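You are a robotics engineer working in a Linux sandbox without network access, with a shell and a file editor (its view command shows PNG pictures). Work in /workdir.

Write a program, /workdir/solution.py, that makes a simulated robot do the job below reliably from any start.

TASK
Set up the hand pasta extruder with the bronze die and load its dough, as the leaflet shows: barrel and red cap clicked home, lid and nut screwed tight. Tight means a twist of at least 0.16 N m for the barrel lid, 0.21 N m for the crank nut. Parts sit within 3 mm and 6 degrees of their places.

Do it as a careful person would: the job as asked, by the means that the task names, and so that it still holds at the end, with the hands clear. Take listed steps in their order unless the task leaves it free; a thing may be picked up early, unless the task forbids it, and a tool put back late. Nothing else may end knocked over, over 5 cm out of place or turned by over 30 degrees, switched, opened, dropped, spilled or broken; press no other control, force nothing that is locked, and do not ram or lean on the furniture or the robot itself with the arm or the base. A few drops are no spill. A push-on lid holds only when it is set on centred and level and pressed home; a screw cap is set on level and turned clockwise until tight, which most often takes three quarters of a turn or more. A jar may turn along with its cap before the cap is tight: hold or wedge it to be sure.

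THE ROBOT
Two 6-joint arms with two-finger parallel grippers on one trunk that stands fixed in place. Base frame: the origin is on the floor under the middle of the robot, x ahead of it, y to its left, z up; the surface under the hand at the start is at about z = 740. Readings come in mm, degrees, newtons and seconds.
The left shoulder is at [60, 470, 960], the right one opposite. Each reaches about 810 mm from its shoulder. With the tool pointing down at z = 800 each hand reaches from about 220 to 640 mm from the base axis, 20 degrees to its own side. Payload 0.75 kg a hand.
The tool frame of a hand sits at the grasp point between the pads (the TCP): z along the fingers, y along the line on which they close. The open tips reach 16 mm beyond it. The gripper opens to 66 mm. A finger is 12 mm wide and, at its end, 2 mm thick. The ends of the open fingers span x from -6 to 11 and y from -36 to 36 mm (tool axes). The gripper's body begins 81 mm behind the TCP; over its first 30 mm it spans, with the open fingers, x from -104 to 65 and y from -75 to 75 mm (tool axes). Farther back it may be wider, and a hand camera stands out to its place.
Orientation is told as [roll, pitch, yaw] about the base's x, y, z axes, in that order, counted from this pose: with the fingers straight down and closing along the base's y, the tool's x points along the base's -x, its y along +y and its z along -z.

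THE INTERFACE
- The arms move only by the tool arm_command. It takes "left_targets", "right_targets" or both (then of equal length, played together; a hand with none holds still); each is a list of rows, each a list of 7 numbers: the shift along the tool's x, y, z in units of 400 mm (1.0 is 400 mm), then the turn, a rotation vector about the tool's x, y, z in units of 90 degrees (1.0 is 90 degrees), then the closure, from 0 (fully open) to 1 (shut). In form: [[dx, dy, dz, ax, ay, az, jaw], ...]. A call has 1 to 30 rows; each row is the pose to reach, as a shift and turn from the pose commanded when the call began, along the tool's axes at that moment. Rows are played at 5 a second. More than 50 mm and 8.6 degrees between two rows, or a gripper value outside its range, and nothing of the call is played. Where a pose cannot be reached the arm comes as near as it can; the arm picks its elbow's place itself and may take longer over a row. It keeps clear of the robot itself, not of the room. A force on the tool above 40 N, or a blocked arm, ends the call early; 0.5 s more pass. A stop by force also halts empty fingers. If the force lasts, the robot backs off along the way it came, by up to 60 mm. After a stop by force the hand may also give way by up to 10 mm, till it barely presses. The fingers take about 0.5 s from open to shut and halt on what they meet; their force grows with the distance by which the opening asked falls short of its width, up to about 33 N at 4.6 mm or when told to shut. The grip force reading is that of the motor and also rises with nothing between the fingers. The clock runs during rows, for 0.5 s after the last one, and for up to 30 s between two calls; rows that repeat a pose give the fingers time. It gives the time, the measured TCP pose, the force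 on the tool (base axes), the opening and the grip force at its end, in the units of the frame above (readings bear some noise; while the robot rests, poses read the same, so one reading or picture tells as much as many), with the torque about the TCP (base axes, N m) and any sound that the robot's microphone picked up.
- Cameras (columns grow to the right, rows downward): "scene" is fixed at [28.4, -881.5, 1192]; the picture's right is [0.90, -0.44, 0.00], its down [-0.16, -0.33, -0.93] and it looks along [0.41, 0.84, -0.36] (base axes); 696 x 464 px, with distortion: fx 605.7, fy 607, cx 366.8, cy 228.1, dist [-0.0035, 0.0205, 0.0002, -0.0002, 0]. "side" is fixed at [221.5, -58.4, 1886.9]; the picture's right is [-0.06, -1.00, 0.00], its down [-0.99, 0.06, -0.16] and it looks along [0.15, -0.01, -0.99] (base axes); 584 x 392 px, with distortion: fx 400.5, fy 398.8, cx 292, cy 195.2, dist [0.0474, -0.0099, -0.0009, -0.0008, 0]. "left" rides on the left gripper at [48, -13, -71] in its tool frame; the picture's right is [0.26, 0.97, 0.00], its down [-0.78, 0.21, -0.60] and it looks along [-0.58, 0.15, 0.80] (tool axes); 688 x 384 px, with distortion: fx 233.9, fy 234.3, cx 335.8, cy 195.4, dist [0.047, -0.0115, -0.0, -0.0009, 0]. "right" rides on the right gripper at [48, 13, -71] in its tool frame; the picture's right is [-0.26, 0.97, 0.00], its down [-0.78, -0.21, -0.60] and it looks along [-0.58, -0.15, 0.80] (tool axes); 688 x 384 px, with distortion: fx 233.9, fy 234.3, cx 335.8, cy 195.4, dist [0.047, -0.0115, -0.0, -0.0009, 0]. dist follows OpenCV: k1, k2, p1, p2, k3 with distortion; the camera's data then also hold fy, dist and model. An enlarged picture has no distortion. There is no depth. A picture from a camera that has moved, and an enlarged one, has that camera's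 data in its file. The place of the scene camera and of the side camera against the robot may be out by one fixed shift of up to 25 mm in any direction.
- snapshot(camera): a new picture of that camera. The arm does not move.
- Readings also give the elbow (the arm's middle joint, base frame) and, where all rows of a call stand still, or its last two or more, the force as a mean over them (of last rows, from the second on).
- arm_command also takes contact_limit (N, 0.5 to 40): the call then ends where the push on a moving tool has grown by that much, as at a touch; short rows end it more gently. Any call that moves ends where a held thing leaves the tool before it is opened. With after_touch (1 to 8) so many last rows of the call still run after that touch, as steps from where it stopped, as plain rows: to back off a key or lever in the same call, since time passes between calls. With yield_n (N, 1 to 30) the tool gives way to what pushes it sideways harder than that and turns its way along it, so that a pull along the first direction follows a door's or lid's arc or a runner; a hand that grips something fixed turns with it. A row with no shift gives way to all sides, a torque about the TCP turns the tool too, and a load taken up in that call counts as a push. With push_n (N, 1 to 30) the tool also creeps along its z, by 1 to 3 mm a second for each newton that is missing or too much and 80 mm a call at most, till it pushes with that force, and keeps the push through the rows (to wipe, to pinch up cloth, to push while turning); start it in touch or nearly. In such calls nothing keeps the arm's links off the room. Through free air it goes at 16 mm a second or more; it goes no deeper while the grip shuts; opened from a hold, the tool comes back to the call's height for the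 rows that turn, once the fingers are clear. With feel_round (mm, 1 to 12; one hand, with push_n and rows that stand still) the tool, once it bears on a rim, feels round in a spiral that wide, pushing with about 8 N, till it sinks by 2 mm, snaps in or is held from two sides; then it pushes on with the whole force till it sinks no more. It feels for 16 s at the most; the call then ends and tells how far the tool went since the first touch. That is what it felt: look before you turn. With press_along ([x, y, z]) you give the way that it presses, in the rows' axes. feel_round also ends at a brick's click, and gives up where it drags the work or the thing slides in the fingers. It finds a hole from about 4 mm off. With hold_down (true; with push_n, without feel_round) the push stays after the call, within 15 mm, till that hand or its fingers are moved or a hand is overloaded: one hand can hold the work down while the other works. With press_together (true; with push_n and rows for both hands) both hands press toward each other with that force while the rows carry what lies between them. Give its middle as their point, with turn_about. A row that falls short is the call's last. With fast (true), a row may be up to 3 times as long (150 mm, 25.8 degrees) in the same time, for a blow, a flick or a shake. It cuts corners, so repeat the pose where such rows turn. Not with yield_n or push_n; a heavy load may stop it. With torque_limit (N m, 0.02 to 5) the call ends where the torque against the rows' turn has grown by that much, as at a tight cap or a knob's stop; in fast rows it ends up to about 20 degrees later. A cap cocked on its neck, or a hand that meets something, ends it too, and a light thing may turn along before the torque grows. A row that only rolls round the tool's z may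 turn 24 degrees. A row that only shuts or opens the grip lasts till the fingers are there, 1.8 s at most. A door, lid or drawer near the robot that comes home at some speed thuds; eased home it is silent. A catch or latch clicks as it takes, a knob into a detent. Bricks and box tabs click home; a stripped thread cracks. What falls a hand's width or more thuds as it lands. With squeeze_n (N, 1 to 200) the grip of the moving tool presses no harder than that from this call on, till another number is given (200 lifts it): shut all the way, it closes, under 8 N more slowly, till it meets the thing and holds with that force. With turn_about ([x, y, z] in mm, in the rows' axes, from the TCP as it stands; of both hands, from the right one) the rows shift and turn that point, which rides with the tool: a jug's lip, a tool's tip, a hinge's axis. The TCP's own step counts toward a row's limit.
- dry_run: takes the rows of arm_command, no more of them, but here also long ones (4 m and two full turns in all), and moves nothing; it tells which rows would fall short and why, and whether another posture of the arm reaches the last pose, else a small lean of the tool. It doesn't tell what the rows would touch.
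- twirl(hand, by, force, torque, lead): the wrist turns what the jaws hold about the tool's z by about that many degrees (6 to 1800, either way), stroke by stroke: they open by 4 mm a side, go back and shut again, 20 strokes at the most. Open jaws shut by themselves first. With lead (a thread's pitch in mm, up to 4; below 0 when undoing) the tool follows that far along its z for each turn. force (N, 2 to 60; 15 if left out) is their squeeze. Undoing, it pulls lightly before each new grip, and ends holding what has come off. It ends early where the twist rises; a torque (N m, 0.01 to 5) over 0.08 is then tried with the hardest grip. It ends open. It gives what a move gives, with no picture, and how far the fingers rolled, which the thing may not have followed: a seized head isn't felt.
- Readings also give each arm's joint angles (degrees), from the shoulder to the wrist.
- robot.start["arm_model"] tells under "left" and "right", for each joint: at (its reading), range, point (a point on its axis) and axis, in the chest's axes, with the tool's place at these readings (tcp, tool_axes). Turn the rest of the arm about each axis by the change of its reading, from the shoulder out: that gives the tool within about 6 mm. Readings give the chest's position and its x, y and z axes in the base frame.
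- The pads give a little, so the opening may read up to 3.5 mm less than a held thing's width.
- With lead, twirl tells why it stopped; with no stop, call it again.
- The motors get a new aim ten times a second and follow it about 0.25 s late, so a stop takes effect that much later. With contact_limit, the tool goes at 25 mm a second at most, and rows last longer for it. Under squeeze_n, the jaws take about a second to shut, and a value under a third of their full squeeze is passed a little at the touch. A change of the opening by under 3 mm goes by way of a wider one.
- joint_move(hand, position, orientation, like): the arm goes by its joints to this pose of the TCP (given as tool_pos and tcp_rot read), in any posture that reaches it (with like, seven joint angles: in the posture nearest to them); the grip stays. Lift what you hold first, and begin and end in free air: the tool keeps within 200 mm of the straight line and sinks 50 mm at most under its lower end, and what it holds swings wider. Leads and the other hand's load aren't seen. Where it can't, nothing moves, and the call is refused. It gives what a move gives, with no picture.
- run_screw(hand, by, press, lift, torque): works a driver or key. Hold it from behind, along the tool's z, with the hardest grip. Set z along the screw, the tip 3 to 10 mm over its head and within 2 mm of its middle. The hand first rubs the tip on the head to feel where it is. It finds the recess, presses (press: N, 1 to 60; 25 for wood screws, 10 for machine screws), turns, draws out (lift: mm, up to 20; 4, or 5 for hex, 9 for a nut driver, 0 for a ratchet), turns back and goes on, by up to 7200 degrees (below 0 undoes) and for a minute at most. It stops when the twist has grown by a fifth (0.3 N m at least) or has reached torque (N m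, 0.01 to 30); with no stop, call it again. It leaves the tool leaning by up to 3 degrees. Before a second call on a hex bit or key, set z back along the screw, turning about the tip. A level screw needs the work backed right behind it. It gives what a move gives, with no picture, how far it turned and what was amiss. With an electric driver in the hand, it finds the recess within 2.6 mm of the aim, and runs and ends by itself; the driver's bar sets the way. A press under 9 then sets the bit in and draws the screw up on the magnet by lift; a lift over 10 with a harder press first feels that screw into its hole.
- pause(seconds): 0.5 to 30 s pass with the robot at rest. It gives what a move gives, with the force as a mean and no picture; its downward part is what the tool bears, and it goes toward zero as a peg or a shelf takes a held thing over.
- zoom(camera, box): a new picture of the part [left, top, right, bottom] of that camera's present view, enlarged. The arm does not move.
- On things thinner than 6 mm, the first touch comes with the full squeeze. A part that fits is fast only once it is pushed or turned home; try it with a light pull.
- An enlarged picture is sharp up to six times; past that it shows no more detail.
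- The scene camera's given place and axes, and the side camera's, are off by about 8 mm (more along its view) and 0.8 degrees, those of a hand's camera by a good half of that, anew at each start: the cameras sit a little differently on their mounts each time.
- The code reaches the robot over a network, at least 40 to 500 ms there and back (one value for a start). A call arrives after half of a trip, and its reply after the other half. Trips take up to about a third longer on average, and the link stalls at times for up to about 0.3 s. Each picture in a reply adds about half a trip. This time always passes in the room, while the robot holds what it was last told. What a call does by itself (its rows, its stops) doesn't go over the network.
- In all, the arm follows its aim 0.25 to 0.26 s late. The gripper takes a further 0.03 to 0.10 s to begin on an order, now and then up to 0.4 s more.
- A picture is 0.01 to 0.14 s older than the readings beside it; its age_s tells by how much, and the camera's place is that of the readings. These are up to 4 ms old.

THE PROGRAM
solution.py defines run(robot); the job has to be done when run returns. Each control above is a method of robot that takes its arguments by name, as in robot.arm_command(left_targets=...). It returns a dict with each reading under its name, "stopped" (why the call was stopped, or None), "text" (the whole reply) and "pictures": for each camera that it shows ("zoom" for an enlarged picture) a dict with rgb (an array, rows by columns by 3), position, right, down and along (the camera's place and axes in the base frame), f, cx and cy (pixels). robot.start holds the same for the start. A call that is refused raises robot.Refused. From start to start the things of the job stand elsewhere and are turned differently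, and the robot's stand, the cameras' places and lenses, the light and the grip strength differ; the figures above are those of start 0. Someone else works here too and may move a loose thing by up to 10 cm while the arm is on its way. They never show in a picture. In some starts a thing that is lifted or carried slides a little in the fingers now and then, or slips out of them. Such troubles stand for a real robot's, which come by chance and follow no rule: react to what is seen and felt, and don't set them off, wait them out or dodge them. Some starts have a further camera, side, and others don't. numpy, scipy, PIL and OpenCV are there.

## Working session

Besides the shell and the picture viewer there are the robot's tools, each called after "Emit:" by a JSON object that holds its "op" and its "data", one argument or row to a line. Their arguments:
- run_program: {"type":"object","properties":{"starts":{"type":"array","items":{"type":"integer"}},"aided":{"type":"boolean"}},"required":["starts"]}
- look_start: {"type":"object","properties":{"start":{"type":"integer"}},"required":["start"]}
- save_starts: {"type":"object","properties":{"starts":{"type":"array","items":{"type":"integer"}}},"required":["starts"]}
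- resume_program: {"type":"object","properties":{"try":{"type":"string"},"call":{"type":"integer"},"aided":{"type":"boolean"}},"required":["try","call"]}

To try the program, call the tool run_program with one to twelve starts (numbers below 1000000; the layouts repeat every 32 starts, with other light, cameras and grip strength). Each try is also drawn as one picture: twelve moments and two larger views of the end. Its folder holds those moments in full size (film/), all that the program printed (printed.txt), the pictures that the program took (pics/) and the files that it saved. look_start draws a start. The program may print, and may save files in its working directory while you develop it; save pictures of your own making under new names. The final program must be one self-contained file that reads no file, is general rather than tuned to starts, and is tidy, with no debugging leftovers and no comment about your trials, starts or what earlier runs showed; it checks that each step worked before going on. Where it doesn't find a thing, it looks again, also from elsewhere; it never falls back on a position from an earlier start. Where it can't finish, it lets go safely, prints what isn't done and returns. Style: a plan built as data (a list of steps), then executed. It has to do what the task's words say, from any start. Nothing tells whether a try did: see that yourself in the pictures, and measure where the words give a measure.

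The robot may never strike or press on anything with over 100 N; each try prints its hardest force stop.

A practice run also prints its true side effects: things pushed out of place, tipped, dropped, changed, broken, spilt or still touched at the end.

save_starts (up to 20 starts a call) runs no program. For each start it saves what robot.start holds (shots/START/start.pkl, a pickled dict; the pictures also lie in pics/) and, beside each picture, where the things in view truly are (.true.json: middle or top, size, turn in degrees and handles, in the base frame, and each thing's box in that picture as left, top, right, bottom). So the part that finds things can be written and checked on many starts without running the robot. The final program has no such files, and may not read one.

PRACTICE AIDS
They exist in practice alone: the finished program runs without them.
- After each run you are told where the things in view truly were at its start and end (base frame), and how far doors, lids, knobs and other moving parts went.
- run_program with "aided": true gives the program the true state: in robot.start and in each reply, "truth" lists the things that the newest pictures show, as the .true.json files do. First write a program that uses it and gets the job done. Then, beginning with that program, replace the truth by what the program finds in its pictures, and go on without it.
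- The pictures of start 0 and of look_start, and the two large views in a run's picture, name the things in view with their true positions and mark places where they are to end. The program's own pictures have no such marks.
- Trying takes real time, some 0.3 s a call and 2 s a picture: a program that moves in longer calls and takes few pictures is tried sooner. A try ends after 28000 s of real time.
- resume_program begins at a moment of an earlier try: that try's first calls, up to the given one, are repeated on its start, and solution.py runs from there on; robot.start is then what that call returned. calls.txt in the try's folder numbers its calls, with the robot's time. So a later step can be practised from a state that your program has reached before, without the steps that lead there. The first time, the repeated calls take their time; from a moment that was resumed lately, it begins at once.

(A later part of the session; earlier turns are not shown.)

```bash
cd /workdir && cat src/40_linkage.py src/50_parts.py src/55_search.py
```

```text
# ---------------------------------------------------------------- an arm's linkage

DOWNWARD = np.diag([-1.0, 1.0, -1.0])


def read_pose(reply, side):
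    pose = shift(*reply[side + "_tool_pos"])
    pose[:3, :3] = Rotation.from_euler("xyz", reply[side + "_tcp_rot"], degrees=True).as_matrix() @ DOWNWARD
    return pose


def picture_pose(picture):
    pose = shift(*picture["position"])
    pose[:3, :3] = Rotation.from_matrix(np.c_[picture["right"], picture["down"], picture["along"]]).as_matrix()
    return pose


def pointing(place, heading, tilt, roll=0.0):
    """A tool pose whose fingers point down, raised by `tilt` toward `heading`."""
    return shift(*place) @ turn("z", heading) @ turn("y", 180 - np.asarray(tilt)) @ turn("z", roll)


class Linkage:
    """One arm's joints as the robot believes them to be, and the errors found by calibration.

    `errors` holds the steps by which the shoulder and the camera's mount are off, then the joints' zeros.
    """

    DOUBT = np.array([40, 40, 4, 0.8, 0.8, 6, 5, 5, 6, 0.3, 0.3, 0.3, 0.01, 0.6, 0.6, 2.5, 2.5, 4])

    def __init__(self, start, side):
        model = start["arm_model"][side]
        moving = [0, 1, 3, 4, 5, 6]
        points, axes = np.array(model["point"])[moving], np.array(model["axis"])[moving]
        upper, fore, hand = points[2] - points[1], points[4] - points[2], model["tcp"] - points[4]
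        self.shoulder = shift(*(points[1] + np.round(start["chest position"])))
        self.lengths = norm([upper, fore, hand], axis=1)
        self.bend = np.degrees(np.arccos(unit(upper) @ unit(fore)))
        self.bend = model["at"][3] - self.bend
        self.signs = np.sign([axes[0, 2], 1, 1, axes[3] @ fore, 1, axes[5] @ hand])
        self.limits = np.array(model["range"])[moving].T
        self.drawn_mount = inv(read_pose(start, side)) @ picture_pose(start["pictures"][side])
        self.errors, self.doubt, self.sightings = np.zeros(18), self.DOUBT.copy(), []

    def frames(self, joints):
        """The six links' frames, seen from the shoulder; the last is the tool's."""
        q = np.moveaxis(np.asarray(joints, float), -1, 0)
        upper, fore, hand = self.lengths
        frames = [turn("z", q[0])]
        frames.append(frames[-1] @ turn("y", q[1] + self.bend))
        frames.append(frames[-1] @ shift(z=upper) @ turn("y", q[2] - self.bend))
        frames.append(frames[-1] @ shift(z=fore) @ turn("z", q[3]))
        frames.append(frames[-1] @ turn("y", q[4]))
        frames.append(frames[-1] @ turn("z", q[5]) @ shift(z=hand))
        return frames

    def solve(self, pose):
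        """The joint angles for tool poses seen from the shoulder; NaN where out of reach."""
        upper, fore, hand = self.lengths
        wrist = pose[..., :3, 3] - hand * pose[..., :3, 2]
        span = norm(wrist, axis=-1)
        span = np.where((span < upper + fore) & (span > 50), span, np.nan)
        rise = np.arccos((upper ** 2 + span ** 2 - fore ** 2) / (2 * upper * span))
        lift = np.degrees(np.arccos(wrist[..., 2] / span) - rise)
        fold = 180 - np.degrees(np.arccos((upper ** 2 + fore ** 2 - span ** 2) / (2 * upper * fore)))
        rest = turn("y", -lift - fold) @ turn("z", -bearing(wrist)) @ pose
        return np.stack([bearing(wrist), lift - self.bend, fold + self.bend, bearing(rest[..., :, 2]), lean(rest),
                         bearing(rest[..., 2, :2] * [-1, 1])], -1)

    def base(self, errors=None):
        return nudged(self.shoulder, (self.errors if errors is None else errors)[:6])

    def mount(self, errors=None):
        return nudged(self.drawn_mount, (self.errors if errors is None else errors)[6:12])

    def tool(self, joints, errors=None):
        """Where the tool truly is at these readings of the joints."""
        errors = self.errors if errors is None else errors
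        return self.base(errors) @ self.frames(joints + errors[12:])[-1]

    def joints(self, pose):
        """The readings of the joints at which the tool truly has this pose."""
        return self.solve(inv(self.base()) @ pose) - self.errors[12:]

    def links(self, joints):
        return [self.base() @ frame for frame in self.frames(joints + self.errors[12:])]

    def jacobian(self, joints, point):
        """How a point that rides with the tool shifts and turns for one degree of each joint."""
        axes, origins = np.array([(link[:3, k], link[:3, 3])
                                  for link, k in zip(self.links(joints), (2, 1, 1, 2, 1, 2))]).transpose(1, 0, 2)
        return np.r_[np.radians(np.cross(axes, point - origins)).T, axes.T]

    def sag(self, joints):
        """How far the joints hang from their aims, and how far their friction lets them stick either way."""
        links = self.links(joints)
        elbow, wrist, palm = links[2][:3, 3], links[3][:3, 3], carry(links[5], (0, 0, -100))
        lever = sum(-share * np.degrees(self.jacobian(joints, mass)[2]) * (np.arange(6) < count) / 1000
                    for share, mass, count in ((0.35, elbow, 2), (0.25, wrist, 3), (0.4, palm, 6)))
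        return lever * [0, 3.15, 2.4, 14, 11, 0], np.abs(lever) * [0, 1.5, 0, 0, 0, 0] + [0.27, 0.12, 0.28, 0.2, 0.07, 0.3]

    def slack(self, joints):
        """Degrees left before a joint's end, a straight elbow or a straight wrist; below 0 if out of reach."""
        low = np.maximum(self.limits[0] + 4, [-120, -100, self.bend + 14, -170, 8, -175])
        high = self.limits[1] - [4, 0.4, 4, 4, 4, 4]
        return np.nan_to_num(np.minimum(joints - low, high - joints).min(-1), nan=-90)

    def calibrate(self, joints, camera_pose, covariance):
        """Takes in one more measured pose of the camera and fits the errors to all of them."""
        self.sightings.append((joints, camera_pose, inv(np.linalg.cholesky(covariance + loose(0.1, 0.1, 0.02, 0.02)))))
        self.refit()

    def recentre(self, correction):
        """Moves all that was measured by a correction that brings the shoulder near its drawn place."""
        self.sightings = [(joints, correction @ pose, whiten) for joints, pose, whiten in self.sightings]
        self.errors[:6] = gap(self.shoulder, correction @ self.base())
        self.doubt[[0, 1, 5]] = 6, 6, 2.5
        self.refit()

    def remount(self, place):
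        """Takes in a direct measure of the camera's place on the hand."""
        self.drawn_mount[:3, 3], self.errors[6:9], self.doubt[6:9] = place, 0, (0.5, 0.5, 0.7)
        self.refit()

    def refit(self):
        postures, seen, whiten = (np.array(column) for column in zip(*self.sightings))

        def misfit(errors):
            poses = self.tool(postures, errors) @ self.mount(errors)
            spins = Rotation.from_matrix(seen[:, :3, :3] @ poses[:, :3, :3].transpose(0, 2, 1)).as_rotvec(degrees=True)
            return (whiten @ np.c_[(seen - poses)[:, :3, 3], spins][..., None])[..., 0]

        weights = np.ones((len(seen), 1))
        for _ in range(4):
            now = misfit(self.errors)
            slopes = np.array([((misfit(self.errors + 0.001 * step) - now) * weights).ravel() / 0.001
                               for step in np.eye(18)]).T
            self.errors = self.errors - np.linalg.solve(
                slopes.T @ slopes + np.diag(self.doubt ** -2),
                slopes.T @ (now * weights).ravel() + self.errors / self.doubt ** 2)
            weights = 1 / np.sqrt(1 + (misfit(self.errors) ** 2).sum(1, keepdims=True) / 40)
# ---------------------------------------------------------------- the parts

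TILTS = np.arange(-150, 151, 5.0)
ALL_ROUND = np.arange(0, 360, 7.5)


class Grip:
    """A place at which a part is held: tool poses in the part's frame, by tilt and heading.

    The fingertips reach `past` mm beyond the place, but stay above the height `low`. The open fingers
    have `play` on either side; with `aside`, one of them stands that much farther off.
    """

    def __init__(self, place, width, headings=ALL_ROUND, past=7, low=-99, squeeze=200, cost=0, play=6, aside=0):
        self.place, self.width, self.squeeze, self.cost = np.array(place, float), width, squeeze, cost
        self.opening = min(width + 2 * play + abs(aside), 66.0)
        self.poses = pointing(place, np.array(headings, float), TILTS[:, None]) @ shift(-2, aside / 2, past - 16)
        lowest = carry(self.poses, [(-4, 0, 16), (8, 0, 16)])[..., 2].min(-1)
        self.poses[..., 2, 3] += np.maximum(low - lowest, 0)


class Kind:
    """A sort of thing. `period` is the turn about its axis after which it fits the same; 0 if it is round."""

    def __init__(self, colour, solids, period, *grips):
        self.colour, self.shape, self.period, self.grips = colour, Shape(*solids), period, grips
        cells = self.shape.skin // np.clip(self.shape.radius / 6, 7, 14)
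        self.probes = self.shape.skin[np.unique(cells, axis=0, return_index=True)[1]]
        self.centre = self.shape.skin.mean(0)

    def twins(self, pose):
        """All poses that fit like this one."""
        return pose @ turn("z", np.arange(0, 360, self.period or 5))

    def rests(self):
        """The poses in which it stays on a level surface, found by letting it topple; upright comes first."""
        corners = self.shape.skin[ConvexHull(self.shape.skin).vertices] - self.centre
        random, poses = np.random.default_rng(0), [np.eye(4)]
        for down in ((0, -1, 0), (0, 1, 0), (-1, 0, 0), (1, 0, 0), (0.02, 0, 1))[0 if self.period else 3:]:
            for size in np.geomspace(0.04, 0.002, 300):
                tries = unit(np.r_[[down], down + size * random.normal(size=(30, 3))])
                down = tries[(tries @ corners.T).max(1).argmin()]
            if all(-down @ pose[2, :3] < 0.95 for pose in poses):
                poses.append(self.lowered(aligning(down, -UP)))
        return poses

    def lowered(self, pose):
        return shift(z=-carry(pose, self.shape.skin)[:, 2].min()) @ pose


def peg(r, low, high, bevel, at=np.eye(4)):
    return Lathe([(0, low), (r, low), (r, high - bevel), (r - bevel, high), (0, high)], at)


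def tube(inner, outer, low, high, at=np.eye(4)):
    return Lathe([(inner, low), (outer, low), (outer, high), (inner, high)], at)


RAILS = 14.6    # the height at which the pan slides in
POST = shift(0, 87.9)
HOPPER = shift(64)
HANDLE = shift(85.8)
DIE = Lathe([(0, 0), (23.8, 0), (24.4, 0.6), (24.4, 7.4), (6.4, 7.8), (6.4, 20.7), (5.3, 21.8), (0, 21.8)])
BOW = [(6.6, 0, 2.1), (24.2, -30, 2.1), (103.7, -30, 2.1), (131, 0, 2.1)]

KINDS = {
    "stand": Kind("slate", [
        rounded_box((-80, 100), (-100, 112), (2.7, 14.6), 4.5),
        rounded_box((58, 91.6), (-19.9, 19.9), (9, 91.1), 3.9),
        Lathe([(20.6, 65.7), (33.9, 65.7), (33.9, 91), (26.7, 91), (25.5, 90.4), (25.5, 69.4), (20.6, 69.4)]),
        box((29, 60), (-14.9, 14.9), (69.9, 88.6)),
        Lathe([(0, 14.6), (7.9, 14.6), (7.9, 52.2), (4, 52.2), (4, 82.3), (3, 83.3), (0, 83.3)], POST),
        box((-71.4, 49.7), (52, 57.8), (14.6, 19.1)),
        box((-71.4, 49.7), (-57.8, -52), (14.6, 19.1))], 360),
    "pan": Kind("plain", [
        Lathe([(0, 0), *arc(3.9, 4.3, 4.3, -90, 0), (8.2, 20), (7, 20), *arc(5, 3.5, 2, 0, -90), (0, 1.5)],
              half=(41.8, 56.7))], 180,
        *[Grip((0, y, 12), 2, (0, 180), low=5) for y in (-64, 64)],
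        *[Grip((x, y, 12), 2, (90, 270), low=5) for x in (-49, 49) for y in (-40, 40)]),
    "wire arm": Kind("plain", [
        tube(4.3, 8.9, 0.4, 19.7), peg(7.4, 0.2, 23.8, 2, shift(134.6)),
        *[rod(a, b, 2.3) for a, b in zip(BOW, BOW[1:])], unseen(rod(BOW[0], BOW[-1], 0.5))], 360,
        Grip((0, 0, 10), 17.8, past=6, low=3)),
    "die": Kind("bronze", [DIE], 0, Grip((0, 0, 16), 12.8, past=5, low=10, play=4)),
    "steel die": Kind("plain", [DIE], 0),
    "cap": Kind("red", [peg(8.4, 0.4, 16.1, 2)], 0, Grip((0, 0, 9), 17, past=6, low=3)),
    "barrel": Kind("pale", [
        Lathe([(20.2, 0), (24, 0), (24.9, 0.9), (24.9, 15.2), (31.1, 15.2), (31.1, 20.3), (25, 20.3), (25, 150),
               (20.2, 150)]),
        Lathe([(0, 27), (20.8, 27), (20.8, 105), (17.3, 105), (17.3, 30), (0, 30)], HOPPER),
        Hull([(x, y, z) for y in (-12.3, 12.3) for x, z in ((22, 22.8), (47, 22.8), (22, 60.6), (47, 86.2))])], 360,
        Grip((0, 0, 130), 50, past=10, play=8), Grip((0, 0, 88), 50, past=9, play=5, cost=1.5)),
    "funnel": Kind("pale", [
        Lathe([(21.6, 0.4), (24.6, 0.4), (24.6, 8), (29.6, 36), (26.4, 36), (17.4, 8), (21.6, 8)], crease=60)], 0,
        Grip((0, 0, 34), 57, past=10)),
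    "auger": Kind("plain", [
        tube(0, 7, 0, 155.1), box((-4.7, 4.7), (-4.7, 4.7), (155.1, 175.6)), peg(2.7, 175.6, 188.8, 1),
        Flight(19.2, 4.3, 125.8, 24, 0, 2), box((-18, 18), (-2, 2), (0, 4)), box((-2, 2), (-18, 18), (0, 4))], 90,
        Grip((0, 0, 148), 14)),
    "lid": Kind("pale", [
        Lathe([(26, 0.5), (29.5, 0.5), (29.5, 17.6), (11.9, 17.8), (11.9, 29.7), (7.7, 29.7), (7.7, 13), (26, 13)])], 0,
        Grip((0, 0, 10), 59, past=8, low=3)),
    "crank": Kind("plain", [
        tube(0, 10.9, 0, 21.6), box((8, 95.2), (-6.4, 6.4), (16, 21.7)),
        Lathe([(0, 21.7), (9.4, 21.7), (10.9, 23.7), (10.9, 61.7), (6.9, 65.7), (0, 65.7)], HANDLE)], 360,
        Grip((85.8, 0, 42), 21.8)),
    "nut": Kind("black", [Lathe([(0, 0.4), (14.1, 0.4), (14.1, 13.4), (11, 18), (0, 18)], crease=30)], 0,
                Grip((0, 0, 8), 28, past=9, low=2.5)),
    "ball": Kind("yellow", [Lathe([(0, 0), *arc(0, 15.3, 15.5, -75, 75, 11), (0, 30.6)])], 0,
                 Grip((0, 0, 15), 31, past=4, squeeze=8, play=4),
                 *[Grip((0, 0, 17), 31, past=6, squeeze=8, play=4, aside=aside, cost=4) for aside in (-26, 26)]),
    "pusher": Kind("pale", [
        Lathe([(0, 0), (14.6, 0), (16.1, 1.5), (16.1, 5.6), (0, 5.6)]), tube(0, 16.1, 40.5, 44.7),
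        box((-15.5, 15.5), (-1.5, 1.5), (5.6, 40.5)), box((-1.5, 1.5), (-15.5, 15.5), (5.6, 40.5)),
        box((-6, 6), (-8, 8), (44.7, 54)), tube(14.4, 20.7, -5.9, 5.9, shift(z=72) @ turn("y", 90))], 180,
        Grip((0, 0, 88), 12, (90, 270), past=10), Grip((0, 0, 72), 41.4, (0, 180), cost=1)),
    "board": Kind("floury", [box((-55, 55), (-35, 35), (0, 8))], 180),
    "block": Kind("beech", [box((-85, 85), (-38, 38), (0, 20))], 180),
    "leaflet": Kind("pale", [
        Hull([(x, y, z) for y in (-210, 210) for x, z in ((0, 0), (137, 265), (140, 263), (4, 0))], 6)], 360),
    "wall": Kind("plain", [Hull(list(itertools.product((-700, 700), (0, 100), (0, 900))), 200)], 360),
}
KINDS["ball"].rests = [np.eye(4)]
LOOSE = ["pan", "die", "first ball", "second ball", "cap", "board", "block", "steel die", "wire arm", "funnel", "nut",
         "pusher", "barrel", "lid", "crank", "auger"]


class Part(Body):
    """A thing on the table; its name ends with that of its kind."""

    def __init__(self, name, pose):
        self.kind = KINDS.get(name) or KINDS[name.split()[-1]]
        self.home = pose
        super().__init__(self.kind.shape, pose, name=name)

    def distance(self, points):
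        return self.shape.distance(carry(inv(self.pose), points))

    @property
    def points(self):
        return carry(self.pose, self.kind.probes)
# ---------------------------------------------------------------- searching by colour

# Ranges of lightness, warmth and greenness (logarithmic), counted from those of the table's wood.
COLOURS = {
    "plain": ((-1.5, 3), (-1.4, -0.28), (-0.15, 0.1)),
    "pale": ((0.1, 3), (-1.4, -0.33), (-0.15, 0.1)),
    "black": ((-3, -0.05), (-1.4, -0.28), (-0.15, 0.1)),
    "slate": ((-0.8, 0.65), (-1.4, -0.48), (-0.15, 0.1)),
    "red": ((-1.5, 1), (0, 2), (-2, -0.22)),
    "yellow": ((0.1, 2), (-0.25, 0.32), (0.09, 0.4)),
    "bronze": ((-1, 0.9), (0.22, 1.2), (0.05, 0.4)),
    "beech": ((0.25, 1.3), (-0.2, 0.2), (-0.02, 0.09)),
    "floury": ((0.3, 2), (-0.7, 0.2), (-0.1, 0.1)),
}
LEVELS = np.array([2, 7, 13, 20, 30, 42, 56, 72, 90, 110, 135, 160.0])


class Palette:
    """Which pixels of a view have which colour. Left out are the robot and, given the stand, all beyond the table."""

    def __init__(self, view, stand=None):
        self.view = view
        columns, rows = (np.arange(4, n, 8) for n in view.size)
        rays = view.rays(np.stack(np.meshgrid(columns, rows), -1)).reshape(-1, 3)
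        ends = view.eye + rays * ((view.eye[2] - TABLE) / np.maximum(-rays[:, 2:], 0.1))
        robot = [screen for screen in view.screens if not isinstance(screen, Part)]
        free = cv2.erode(np.uint8(~screened(ends, view.eye, robot)).reshape(len(rows), -1), None)
        if stand:
            free *= (np.abs(carry(inv(stand.pose), ends)[:, :2] - TOP_MIDDLE) < TOP_HALF).all(1).reshape(free.shape)
        self.free = cv2.resize(free * 255, tuple(view.size), interpolation=cv2.INTER_NEAREST)
        shades = np.log(cv2.GaussianBlur(view.rgb.astype(np.float32), (0, 0), 0.7) + 8)
        shades = shades @ np.float32([[0.3, 1, -0.5], [0.55, 0, 1], [0.15, -1, -0.5]])
        wood = shades[np.ix_(rows, columns)].reshape(-1, 3)
        wood = wood[(free.ravel() > 0) & (np.abs(wood[:, 1] - 0.55) < 0.3) & on_table(ends)]
        wood = np.median(wood, 0) if len(wood) > 20 else np.array([4.4, 0.47, 0.02])
        self.masks = {name: cv2.inRange(shades, *(np.array(ranges).T + wood)) & self.free
                      for name, ranges in COLOURS.items()}

    def leave_out(self, thing):
        """Strikes out the pixels of a thing that is known, but for vivid colours that it does not have."""
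        kept = () if thing.name == "leaflet" else {"red", "yellow", "bronze"} - {thing.kind.colour}
        for solid in thing.shape.solids:
            pixels, depth = self.view.project(carry(thing.pose, solid.skin))
            if (depth > 20).any():
                outline = cv2.convexHull(np.int32(pixels[depth > 20].round()))
                for mask in [self.free] + [mask for colour, mask in self.masks.items() if colour not in kept]:
                    cv2.polylines(cv2.fillConvexPoly(mask, outline, 0), [outline], True, 0, 3)

    def count(self, colour, points):
        """How many of the points have the colour, and how many are seen at all."""
        pixels = self.view.project(points)[0]
        where = tuple(np.int32(pixels[self.view.shows(pixels)] + 0.5).T[::-1])
        return np.count_nonzero([self.masks[colour][where], (self.masks[colour] | self.free)[where]], axis=1)

    def levels(self, colour, corner, cell, size):
        """For each cell of a grid and each height: whether it has the colour, and whether it is seen at all."""
        lens = np.array([[self.view.f, 0, self.view.centre[0]], [0, self.view.f, self.view.centre[1]], [0, 0, 1]])
        picture = np.dstack([self.masks[colour], self.masks[colour] | self.free])
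        layers = []
        for z in LEVELS:
            plane = [[cell, 0, corner[0]], [0, cell, corner[1]], [0, 0, TABLE + z], [0, 0, 1]]
            mapping = lens @ inv(self.view.camera.pose)[:3] @ plane
            ahead = np.add.outer(np.arange(size[1]) * mapping[2, 1], np.arange(size[0]) * mapping[2, 0]) > -mapping[2, 2]
            layers.append(cv2.warpPerspective(picture, mapping, size, flags=cv2.WARP_INVERSE_MAP) * ahead[..., None])
        return np.array(layers, np.uint16)


def on_table(points):
    return (np.abs(points[..., :2] - WORK_MIDDLE) < WORK_HALF).all(-1)


def places(kind, rest, palettes, middle=WORK_MIDDLE, half=WORK_HALF, count=4):
    """Likely (score, pose) of a thing that rests on the table in a given way, best first."""
    cell = 5.0 if kind.shape.radius > 95 else 2.5
    rest = shift(*-carry(rest, kind.shape.middle)[:2]) @ rest
    pad = int((kind.shape.radius + 6 * cell) / cell)
    size = np.int32(2 * np.ones(2) * half / cell) + 1
    corner = np.asarray(middle)[:2] - half
    hits = sum(palette.levels(kind.colour, corner - pad * cell, cell, tuple(size + 2 * pad)) for palette in palettes)
    votes = np.int16(100 * (hits[..., 0] + np.float32(20)) / (hits[..., 1] + np.float32(100)))

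    random = np.random.default_rng(0)
    skin = carry(rest, random.permutation(kind.shape.skin)[:2500])
    skin = skin[skin[:, 2] < LEVELS[-1] + 12]
    around = random.choice(skin, 900) + 3 * cell * unit(random.normal(size=(900, 3)) * [1, 1, 0])
    inside, around = skin[:50], np.resize(around[cdist(around[:, :2], skin[:, :2]).min(1) > 2 * cell], (50, 3))
    points, signs = np.r_[inside, around], [1] * len(inside) + [-1] * len(around)
    layers = np.abs(points[:, 2:] - LEVELS).argmin(1)
    period = 360 if lean(rest) > 1 else kind.period
    yaws = np.arange(0, period or 1, 6 if kind.shape.radius > 60 else 12)
    best, which = np.zeros(size[::-1], np.int16), np.zeros(size[::-1], np.int16)
    for yaw in yaws:
        total = np.zeros_like(best)
        for (i, j), k, sign in zip(np.int32(carry(turn("z", yaw), points)[:, :2] / cell + pad + 0.5), layers, signs):
            (np.add if sign > 0 else np.subtract)(total, votes[k, j:j + size[1], i:i + size[0]], total)
        which[total > best] = yaw
        best = np.maximum(best, total)
    found = []
    for _ in range(count):
        j, i = np.unravel_index(best.argmax(), best.shape)
        found.append((best[j, i] / 100 / len(inside),
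                      shift(*(corner + cell * np.array([i, j])), TABLE) @ turn("z", float(which[j, i])) @ rest))
        cv2.circle(best, (int(i), int(j)), int(min(kind.shape.radius, 30) / cell), 0, -1)
    return found
```

```bash
cd /workdir && cat src/60_hand.py src/70_finding.py
```

```text
# ---------------------------------------------------------------- a hand

def finger_section(z):
    """The x and y ranges of the finger that lies on the +y side of shut jaws."""
    t = (16 - z) / 56
    return (-4 - 16 * t, 8 + 16 * t), (0.3 + 2.2 * t, 2.2 + 19.8 * t)


FINGERS = [Shape(Hull([(x, side * y, z) for z in (16, -70) for x, y in itertools.product(*finger_section(z))], 3))
           for side in (1, -1)]
FINGER_SPHERES = np.array([(x, np.mean(ys), z, 0.55 * np.ptp(ys))
                           for z in (15, 12, 8, 3, -3, -10, -19, -30, -44, -62) for xs, ys in [finger_section(z)]
                           for x in np.linspace(xs[0] + 0.45 * np.ptp(ys), xs[1] - 0.45 * np.ptp(ys), 3)])
PALM = Spheres([(x, y, -98, 24) for x in (-9, 9) for y in (-58, -29, 0, 29, 58)],
               [(x, y, -85, 15) for x in (34, 54) for y in (-13, 13)],
               [(x, 0, z, 32) for x in (-45, -80) for z in (-116, -135)],
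               [(0, 0, z, 46) for z in (-135, -165, -200)])
FOREARM = Spheres([(0, 0, z, 48) for z in range(0, 300, 40)])
UPPER_ARM = Spheres([(0, 0, z, 70) for z in (150, 220, 290)])
PLATFORM = Body(Shape(Hull(list(itertools.product((0, 162), (-580, 580), (785, 835))), 200)), np.eye(4))
SELF_BERTH = 22.0    # the robot halts a move that comes nearer to its own body
DOWN = np.array([0, 0, -1.0, 0, 0, 0])


def paced(count):
    """Fractions of a way that take about so many rows, with a soft start and end."""
    rows = np.arange(int(count) + 3) + 1.0
    speeds = np.minimum(np.minimum(rows, rows[::-1]), 3)
    return np.cumsum(speeds) / speeds.sum()


def route(ends, stops, clear, scale):
    """A way between two ends in few clear legs, or None. A tree of ways grows from each end until they meet."""
    trees = [[[end]] for end in ends]
    for stop in stops:
        for tree in trees:
            nearest = sorted(tree, key=lambda way: norm((way[-1] - stop) * scale))[:2]
            tree += itertools.islice((way + [stop] for way in nearest if clear(way[-1], stop)), 1)
        if all(tree[-1][-1] is stop for tree in trees):
            way, rest = [ends[0]], trees[0][-1][1:] + trees[1][-1][-2::-1]
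            while rest:
                k = next(k for k in reversed(range(len(rest))) if k == 0 or clear(way[-1], rest[k]))
                way, rest = way + [rest[k]], rest[k + 1:]
            return way
    return None


class Hand:
    """One arm with its gripper and camera. Paths are arrays of joint readings; poses are true ones."""

    GIVE = np.array([1.33, 0.216, 0.252, 0.735, 1.55, 5.5])    # degrees for each N m
    SWEEP = np.array([1, 1, 0.7, 0.35, 0.35, 0.2])            # how much room a turn of each joint takes

    def __init__(self, cell, side):
        self.cell, self.side = cell, side
        self.linkage = Linkage(cell.robot.start, side)
        self.lens = cell.robot.start["pictures"][side]
        self.frame = np.array(self.lens["rgb"].shape[1::-1], float)
        self.tool = Body(PALM, np.eye(4), name=side + " hand")
        self.limbs = [Body(shape, np.eye(4), name=side + " arm") for shape in (UPPER_ARM, FOREARM)]
        self.fingers = [Body(shape, np.eye(4), self.tool, side + " finger") for shape in FINGERS]
        self.camera = Body(None, np.eye(4), self.tool)
        self.bodies = [self.tool, *self.limbs, *self.fingers]
        self.held, self.grip, self.aim, self.jaw, self.failures = None, None, None, 0.0, []
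        self.trim, self.trim_doubt = np.zeros((6, 3)), np.zeros((6, 3, 3)) + np.diag([0.02, 0.003, 0.05])
        self.read(cell.robot.start)

    @property
    def other(self):
        return next(hand for hand in self.cell.hands if hand is not self)

    def read(self, reply):
        self.reply = {key[len(self.side) + 1:]: value for key, value in reply.items() if key.startswith(self.side)}
        self.joints = self.linkage.solve(inv(self.linkage.shoulder) @ read_pose(reply, self.side))
        self.width = self.reply["gripper_width"]
        self.update()

    def ghost(self, pose):
        """The bodies that the arm would fill with its tool at another pose."""
        links = self.linkage.links(np.nan_to_num(self.linkage.joints(pose)))
        return [Body(FOREARM, links[2]), Body(PALM, pose), *[Body(f.shape, pose @ f.local) for f in self.fingers]]

    def update(self):
        links = self.linkage.links(self.joints)
        self.limbs[0].pose, self.limbs[1].pose, self.tool.pose = links[1], links[2], links[5]
        self.camera.local = self.linkage.mount()
        self.fingers[0].local, self.fingers[1].local = shift(y=self.width / 2), shift(y=-self.width / 2)

    # ---- moving

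    def sync(self):
        """Gives the arm a known aim at which it rests where it is; rows count from that aim."""
        self.aim = self.joints - self.linkage.sag(self.joints)[0] - self.trim[:, 0]
        pose = self.linkage.shoulder @ self.linkage.frames(self.aim)[-1]
        angles = Rotation.from_matrix(pose[:3, :3] @ DOWNWARD).as_euler("xyz", degrees=True)
        self.cell.call("joint_move", hand=self.side, position=pose[:3, 3].tolist(), orientation=angles.tolist(),
                       like=self.reply["joint angles"])

    def send(self, aims, **options):
        if self.aim is None:
            self.sync()
        for k in range(0, len(aims), 30):
            steps = inv(self.linkage.frames(self.aim)[-1]) @ self.linkage.frames(aims[k:k + 30])[-1]
            spins = Rotation.from_matrix(steps[:, :3, :3]).as_rotvec(degrees=True)
            rows = np.c_[steps[:, :3, 3] / 400, spins / 90, np.full(len(steps), self.jaw)]
            reply = self.cell.call("arm_command", **{self.side + "_targets": rows.tolist()}, **options)
            if reply["stopped"]:
                self.sync()
                raise Stopped(reply["stopped"])
            self.aim = aims[k:k + 30][-1]

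    def follow(self, path, wrench=None, **options):
        """Follows a path, leading each joint by its friction. A wrench (N, N m) is exerted on the way."""
        path = np.array(path)
        ways, last = [np.zeros(6)], self.joints
        for row in path:
            moves = np.abs(row - last) > 0.02
            ways.append(np.where(moves, np.sign(row - last), ways[-1]))
            last = np.where(moves, row, last)
        hang, stick = np.linspace(self.linkage.sag(path[0]), self.linkage.sag(path[-1]), len(path)).transpose(1, 0, 2)
        rests = path - hang * (1 + self.trim[:, 2]) - self.trim[:, 0]
        aims = rests + ways[1:] * (stick + self.trim[:, 1])
        aims = np.vstack([aims, aims[-1], aims[-1]])
        if wrench is not None:
            levers = self.linkage.jacobian(path[-1], carry(self.linkage.tool(path[-1]), self.tip))
            ramp = middles(norm(wrench), 4.0)
            shares = np.r_[ramp, np.ones(len(aims)), ramp[::-2]]
            aims = np.pad(aims, ((len(ramp), len(ramp[::2])), (0, 0)), "edge")
            aims += np.outer(shares, (wrench * np.repeat([np.degrees(0.001), 1], 3)) @ levers * self.GIVE)
        q0 = self.joints  #dev
        self.send(np.vstack([aims, rests[-1]]), **options)
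        record('moves', (self.side, q0, path[-6:], len(path), ways[-1], aims[-1], rests[-1], self.joints, self.held and self.held.name, wrench, self.trim.copy(), sys._getframe(2).f_code.co_name, sys._getframe(3).f_code.co_name))  #dev
        return ways[-1]

    def learn(self, misses, ways):
        """Corrects each joint's rest, friction and sag by where a free move ended."""
        effects = np.c_[np.ones(6), -ways, self.linkage.sag(self.joints)[0]]
        for miss, effect, trim, doubt in zip(misses, effects, self.trim, self.trim_doubt):
            if effect[1]:
                gain = doubt @ effect / (effect @ doubt @ effect + 0.04)
                trim += gain * np.clip(miss, -0.5, 0.5)
                doubt -= np.outer(gain, effect @ doubt)

    @property
    def tip(self):
        """The point that has to be exact, in the tool's frame: a held part's foot, or the fingertips."""
        return self.held.local[:3, 3] if self.held else np.array([0, 0, 9.0])

    @property
    def softness(self):
        """The matrix that tells by how many mm the fingertips yield to a force in N."""
        levers = self.linkage.jacobian(self.joints, carry(self.tool.pose, self.tip))[:3]
        return levers * self.GIVE @ levers.T * np.degrees(0.001)

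    def trace(self, poses, rows, wrench=None, **options):
        """Moves the tool through closely spaced poses in so many rows, but slower where a joint has to hurry."""
        path = self.linkage.joints(poses)
        steps = np.abs(np.diff(path, axis=0)).max(1)
        if self.linkage.slack(path)[1:].min() < min(-3, self.linkage.slack(path[0]) - 1) or not steps.max() < 30:
            raise Trouble(f"the {self.side} arm does not reach")
        times = np.r_[0, np.cumsum(np.maximum(steps / 9, (rows + 0.01) / len(steps)))]
        when = times[-1] * paced(times[-1])
        self.follow(np.array([np.interp(when, times, joint) for joint in path.T]).T, wrench, **options)

    def glide(self, goal, pace=12.0, wrench=None):
        """Goes straight to a pose, by `pace` mm a row."""
        step = gap(self.tool.pose, goal)
        poses = np.array([nudged(self.tool.pose, step * share) for share in np.linspace(0, 1, 40)])
        self.trace(poses, max(norm(step[:3]) / pace, norm(step[3:]) / 5), wrench)

    def travel(self, goal):
        """Goes to a posture by a way that is clear."""
        path = []
        for start, end in itertools.pairwise(self.way_to(goal)):
            poses = self.linkage.tool(np.linspace(start, end, 9))
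            steps = np.array([gap(a, b) for a, b in itertools.pairwise(poses)])
            rows = 8 * max(norm(steps[:, :3], axis=1).max() / 36, norm(steps[:, 3:], axis=1).max() / 7)
            path += list(start + np.outer(paced(max(rows, np.abs(end - start).max() / 9)), end - start))
        ways = self.follow(path)
        if not self.held:
            self.learn(self.joints - goal, ways)
        if np.abs(self.joints - goal).max() > 2.5:
            self.sync()
            raise Trouble(f"the {self.side} arm fell short")

    def rise(self):
        """Lifts a hand that is near the table."""
        lift = min(TABLE + 200 - self.tool.pose[2, 3], 160) / 8
        posture = self.joints + np.array([0, -1, 0.1, 0, 0.6, 0]) * lift
        if lift > 3 and self.room([posture])[0] > 15:
            self.travel(posture)

    def open(self, width=66.0):
        if self.jaw != 1 - width / 66:
            self.jaw = 1 - width / 66
            self.wait(3)

    def engage(self, grip):
        """Readies the fingers for a grip."""
        self.grip = grip
        self.open(grip.opening)

    def shut(self, squeeze):
        self.jaw = 1.0
        self.wait(5, squeeze_n=squeeze)

    def wait(self, rows, **options):
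        if self.aim is None:
            self.sync()
        self.send(np.tile(self.aim, (rows, 1)), **options)

    # ---- keeping clear

    def room(self, path, things=None, width=None, floor=None):
        """For each posture, how near the arm and its load come to the things (30 mm at most).

        With a width, the hand is taken to be empty and that far open.
        """
        links = self.linkage.links(np.nan_to_num(path))
        finger = FINGER_SPHERES + [0, (width or self.width) / 2, 0, 0]
        tool = [PALM.rows, finger, finger * [1, -1, 1, 1]]
        if self.held and not width:
            tool.append(np.pad(carry(self.held.local, self.held.kind.probes), ((0, 0), (0, 1))))
        if things is None:
            things, floor = self.cell.but(self.held) + self.other.bodies, self.cell.floor
        places, sizes = np.array([thing.middle for thing in things]), np.array([t.shape.radius for t in things])
        berths = [0 if isinstance(thing, Part) else SELF_BERTH for thing in things]
        room = np.full(len(path), 30.0)
        for link, rows in [(links[2], FOREARM.rows)] + [(links[5], rows) for rows in tool]:
            group = Spheres(rows)
            centres = carry(link, group.centres)
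            room = np.minimum(room, (centres[..., 2] - group.radii).min(1) - (floor or 0))
            near = cdist(carry(link, [group.middle])[:, 0], places) < sizes + berths + group.radius + 30
            for thing, berth, which in zip(things, berths, near.T):
                if which.any():
                    away = thing.shape.distance(carry(inv(thing.pose), centres[which].reshape(-1, 3))) - berth
                    room[which] = np.minimum(room[which], (away.reshape(which.sum(), -1) - group.radii).min(1))
        return np.where(self.linkage.slack(path) < -3, -99, room)

    def way_to(self, goal, margin=15.0):
        """Postures from here to the goal between which the arm keeps clear."""
        if self.linkage.slack(goal) < -3:
            raise Trouble(f"the {self.side} arm does not reach")
        random, ends = self.cell.random, np.array([self.joints, goal])
        tight = np.minimum(self.room(ends), margin) - 1

        def clear(a, b):
            path = np.linspace(a, b, int(norm((b - a) * self.SWEEP) / 1.2) + 3)
            need = np.minimum((tight + 0.7 * cdist(path * self.SWEEP, ends * self.SWEEP)).min(1), margin)
            return all((self.room(path[k::4]) >= need[k::4]).all() for k in (2, 0, 1, 3) if k < len(path))

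        if clear(*ends):
            return ends
        for count, spread in ((100, 1.3), (600, 2.0)):
            detours = random.uniform([-20, -35, -25, -15, -20, -20], [20, 3, 35, 15, 12, 20], (count, 6))
            detours[:, 4] -= detours[:, 1] + detours[:, 2]
            shares = np.clip(random.uniform(-0.2, 1.2, (count, 1)), 0, 1)
            detours = ends[0] + shares * (goal - ends[0]) + detours * random.uniform(0.1, spread, (count, 1))
            stops = detours[(self.room(detours) > margin) & (self.linkage.slack(detours) > 0)]
            way = route(ends, stops[cdist(stops * self.SWEEP, ends * self.SWEEP).sum(1).argsort()], clear, self.SWEEP)
            if way:
                return way
        raise Trouble(f"no clear way for the {self.side} arm")

    def strain(self, path):
        """How awkward postures are; infinite where out of reach."""
        slack = self.linkage.slack(path)
        cost = (np.maximum(12 - slack, 0) / 8) ** 2 + (path[..., 3] / 130) ** 2 + (path[..., 5] / 200) ** 2
        return np.where(slack > 0, cost, np.inf)

    # ---- looking

    def pixels(self, points):
        """Where points of the camera's frame lie in its own, distorted picture."""
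        flat = np.clip(points[:, :2] / np.maximum(points[:, 2:], 10), -1.6, 1.6)
        spread = (flat ** 2).sum(1, keepdims=True)
        flat = flat * (1 + self.lens["dist"][0] * spread + self.lens["dist"][1] * spread ** 2)
        return [self.lens["cx"], self.lens["cy"]] + self.lens["f"] * flat

    def zoom(self, points=None, border=6.0):
        """A view that just takes in the points with a border in mm; without points, all that the camera sees."""
        low, high = np.zeros(2), self.frame
        if points is not None:
            local, border = carry(inv(self.camera.pose), points), np.array([border, border, 0])
            low, high = np.clip([self.pixels(local - border).min(0), self.pixels(local + border).max(0)], low, high)
            half = np.maximum(high - low, self.frame / 6) / 2
            middle = np.clip((low + high) / 2, half, self.frame - half)
            low, high = middle - half, middle + half
        frame = np.clip([low, high], 0, self.frame).round(1).ravel().tolist()
        picture = self.cell.robot.zoom(camera=self.side, box=frame)["pictures"]["zoom"]
        robot = [Body(body.shape, body.pose) for body in self.fingers + self.other.bodies]
        return View(picture, Body(None, self.camera.pose), robot + self.cell.things)

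    def unseen(self, points, tool, ignore):
        """The share of the points that the camera would not see with the tool at a given pose."""
        points, camera = points[::len(points) // 40 + 1], tool @ self.camera.local
        screens = [thing for thing in self.cell.things + self.other.bodies if thing not in ignore]
        screens += [Body(finger.shape, tool @ finger.local) for finger in self.fingers]
        pixels = self.pixels(carry(inv(camera), points))
        return (((pixels < 12) | (pixels > self.frame - 12)).any(1) | screened(points, camera[:3, 3], screens)).mean()

    def vantage(self, points, distance, slope, across=None, unlike=(), ignore=(), avoid=()):
        """A clear posture from which the camera sees the points, at about this distance and downward slope.

        A view at right angles to the direction `across` is preferred, and a posture `unlike` the given ones.
        """
        heading, tilt, roll, ahead, aside, scale = self.cell.random.uniform(
            [-180, -45, -1, 10, -10, 0.85], [180, 80, 1, 38, 10, 2.2], (8000, 6)).T
        poses = pointing((0, 0, 0), heading, tilt, roll * (45 if slope < 65 else 170))
        sights = (poses @ turn("y", -ahead) @ turn("x", aside))[:, :3, 2]
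        eyes = (points.min(0) + points.max(0)) / 2 - sights * distance * scale[:, None]
        poses[:, :3, 3] = eyes - (poses @ self.camera.local)[:, :3, 3]
        postures = self.linkage.joints(poses)
        costs = self.strain(postures) + ((np.degrees(np.arcsin(-sights[:, 2])) - slope) / 15) ** 2 + 2 * scale
        costs[np.minimum(poses[:, 2, 3], eyes[:, 2]) < self.cell.floor + 40] = np.inf
        postures = np.nan_to_num(postures)
        costs += np.abs(postures - self.joints).max(1) / 90
        if across is not None:
            costs += 4 * (sights @ unit(across)) ** 2
        if len(unlike):
            costs += 200 / (cdist(postures, unlike).min(1) + 10)
        best = np.argsort(costs)[:min(300, np.isfinite(costs).sum())]
        things = self.cell.but() + self.other.bodies + list(avoid)
        best = best[self.room(postures[best], things, floor=self.cell.floor) > 15][:60] if len(best) else best
        if not len(best):
            raise Trouble(f"no place to look from for the {self.side} hand")
        choice, least = None, np.inf
        for k in best:
            if costs[k] < least:
                cost = costs[k] + 12 * self.unseen(points, poses[k], ignore)
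                choice, least = (k, cost) if cost < least else (choice, least)
        return postures[choice]


class Cell:
    """The robot and all that is known about the things in front of it."""

    def __init__(self, robot):
        self.robot, self.things, self.missing, self.views, self.heard = robot, [], [], [], ""
        self.floor = TABLE + 210    # the hands stay above the tallest part until all parts are found
        self.random = np.random.default_rng(0)
        self.hands = [Hand(self, "left"), Hand(self, "right")]

    def __getitem__(self, name):
        return next((thing for thing in self.things + self.missing if thing.name == name), None)

    def note(self, part, found=True):
        """Lists a part as one whose place is known, or as missing."""
        self.things[:] = [thing for thing in self.things if thing is not part] + [part] * found
        self.missing[:] = [thing for thing in self.missing if thing is not part] + [part] * (not found)

    def loose_parts(self, near):
        """The other parts of the extruder that still lie about, the nearest to a part first."""
        parts = [thing for thing in self.things if thing.kind.grips and not thing.rides and thing.name != near.name]
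        return sorted(parts, key=lambda part: norm(part.middle - near.middle) - part.shape.radius)

    def but(self, *left_out):
        """All that is in the way, apart from the arms and the given things."""
        return [thing for thing in self.things if thing not in left_out] + [PLATFORM]

    def call(self, name, **arguments):
        try:
            reply = getattr(self.robot, name)(**arguments)
        except self.robot.Refused as refusal:
            raise Trouble(f"the robot refused a move ({refusal})") from None
        for hand in self.hands:
            hand.read(reply)
        self.heard += "".join(line for line in reply["text"].splitlines() if line.startswith("heard"))
        return reply
# ---------------------------------------------------------------- finding things

OVERLOOKS = [((330, 430, 1070), (-20, 0, 22)), ((500, 310, 1060), (24, 4, -14)), ((300, 140, 1080), (-18, 4, 26))]
PARKING = (290, 500, 1090)
TIP = [*itertools.product((-2.1, 7.8), (33.3, 35.3), [17.3]), *itertools.product((-9.5, 14.9), (34.5, 45.2), [-12.7])]
OPEN_TIPS = [Body(Shape(Hull(np.multiply(TIP, [1, side, 1]), 1)), np.eye(4)) for side in (1, -1)]


def own_side(hand, place):
    return np.multiply(place, [1, 1 if hand.side == "left" else -1, 1])


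def park(hand):
    posture = hand.linkage.joints(pointing(own_side(hand, PARKING), 0, 10))
    if np.abs(posture - hand.joints).max() > 5:
        hand.travel(posture)


def go(hand, pose):
    """Takes the tool to a pose by a clear way; the other arm makes room if it has to."""
    posture = hand.linkage.joints(pose)
    if hand.room([posture], hand.other.bodies)[0] < 30 or norm(pose[:3, 3] - hand.other.tool.middle) < 270:
        park(hand.other)
    try:
        hand.travel(posture)
    except Stopped:
        raise
    except Trouble:
        park(hand.other)
        hand.travel(posture)


def overlook(hand):
    """Wide views of the table from above, each with the posture in which it was taken."""
    park(hand.other)
    hand.open()
    shots = []
    for place, tilts in OVERLOOKS:
        postures = hand.linkage.joints(pointing(own_side(hand, place), 0, tilts))
        for posture in postures[hand.room(postures) > 20]:
            hand.travel(posture)
            shots.append((hand.joints, hand.zoom()))
    return shots


def sight_stand(hand, guess):
    """The stand's pose as this hand sees it, the camera's pose against it, and the covariance of that."""
    stand, known = Part("stand", guess), len(hand.linkage.sightings)
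    view = hand.zoom(stand.points, 20 if known > 2 else 50)
    view.screens = [screen for screen in view.screens if screen.name != "stand"]
    spot = places(stand.kind, np.eye(4), [Palette(view)], stand.middle, 70, 1)[0][1] @ shift(*stand.shape.middle)
    yaws = [bearing(guess[:, 0])] if known else sorted(wrap(bearing(spot[:, 0]) + np.arange(0, 360, 90)), key=abs)
    believed = view.camera.pose
    for dx, dy, yaw in itertools.product((0, -18, 18), (0, -18, 18), yaws):
        stand.pose = shift(dx, dy) @ shift(*spot[:3, 3]) @ turn("z", yaw) @ shift(*-stand.shape.middle)
        view.camera.pose = believed
        fit([(view, stand)], {stand: loose(15, 8, 2, 8)}, (16, 10, 6))
        level = shift(*stand.pose[:2, 3], TABLE) @ turn("z", bearing(stand.pose[:, 0]))
        stand.pose, view.camera.pose = level, level @ inv(stand.pose) @ believed
        spread = fit([(view, stand)], {view.camera: loose(30, 30, 5, 5)}, (5, 3, 1.5, 0.8), 600)[view.camera]
        if Outline(view, stand, 600).support() > 0.62:
            return stand.pose, view.camera.pose, 4 * spread
    raise Trouble("the stand is not made out")


def sight_fingers(hand, views):
    """The camera's place on the hand, told by the open fingertips in the mean of some wide views."""
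    view, fits = views[0], []
    picture = dict(rgb=np.mean([view.rgb for view in views], 0), f=view.f, cx=view.centre[0], cy=view.centre[1])
    for offset in (-4, 0, 4):
        view = View(picture, Body(None, shift(-offset / 2, 0, offset) @ hand.linkage.mount()))
        fit([(view, tip) for tip in OPEN_TIPS], {view.camera: loose(5)}, (3, 2, 1, 0.6, 0.4))
        fits.append((sum(Outline(view, tip).support(0.2) for tip in OPEN_TIPS), *view.eye))
    return max(fits)[1:]


def calibrate(hand, shots):
    """Finds the stand and looks at it from several postures to learn the arm's errors."""
    cell, linkage = hand.cell, hand.linkage
    guesses = [pose for _, pose in places(KINDS["stand"], np.eye(4), [Palette(view) for _, view in shots], count=3)]
    for attempt in range(18):
        if len(linkage.sightings) == 8:
            return linkage.remount(sight_fingers(hand, [view for _, view in shots]))
        stand = cell["stand"] if linkage.sightings else Part("stand", guesses[attempt // 2 % 3])
        visited = [joints for joints, _, _ in linkage.sightings]
        hand.travel(hand.vantage(stand.points, 360 - 12 * len(visited), 55, ignore=cell.things, unlike=visited))
        try:
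            seen, camera, spread = sight_stand(hand, stand.pose)
        except Trouble:
            continue
        if not cell["stand"]:
            cell.things.append(Part("stand", seen))
        linkage.calibrate(hand.joints, cell["stand"].pose @ inv(seen) @ camera, spread)
        hand.update()
    raise Trouble("the stand is not found")


def get_bearings(cell):
    """Takes wide views of the table and calibrates both arms."""
    shots = {}
    for hand in cell.hands:
        shots[hand] = overlook(hand)
        calibrate(hand, shots[hand])
    left, right = (hand.linkage.base()[:2, 3] for hand in cell.hands)
    drawn = np.mean([hand.linkage.shoulder[:2, 3] for hand in cell.hands], 0)
    correction = shift(*drawn) @ turn("z", 90 - bearing(left - right)) @ shift(*-(left + right) / 2)
    cell["stand"].pose = correction @ cell["stand"].pose
    for hand in cell.hands:
        hand.linkage.recentre(correction)
        hand.update()
        for joints, view in shots[hand]:
            tool = hand.linkage.tool(joints)
            view.camera.pose = tool @ hand.camera.local
            view.screens[:2] = [Body(finger.shape, tool @ finger.local) for finger in hand.fingers]
    cell.views = [view for hand in cell.hands for _, view in shots[hand]]
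    cell.things.append(Part("wall", cell["stand"].pose @ shift(0, 690)))
    cell.missing = [Part(name, cell["stand"].pose) for name in LOOSE]
    log('calibrated', cell['stand'].pose[:2, 3], *[x for h in cell.hands for x in (h.camera.local[:3, 3], h.linkage.errors[12:])])  #dev
```

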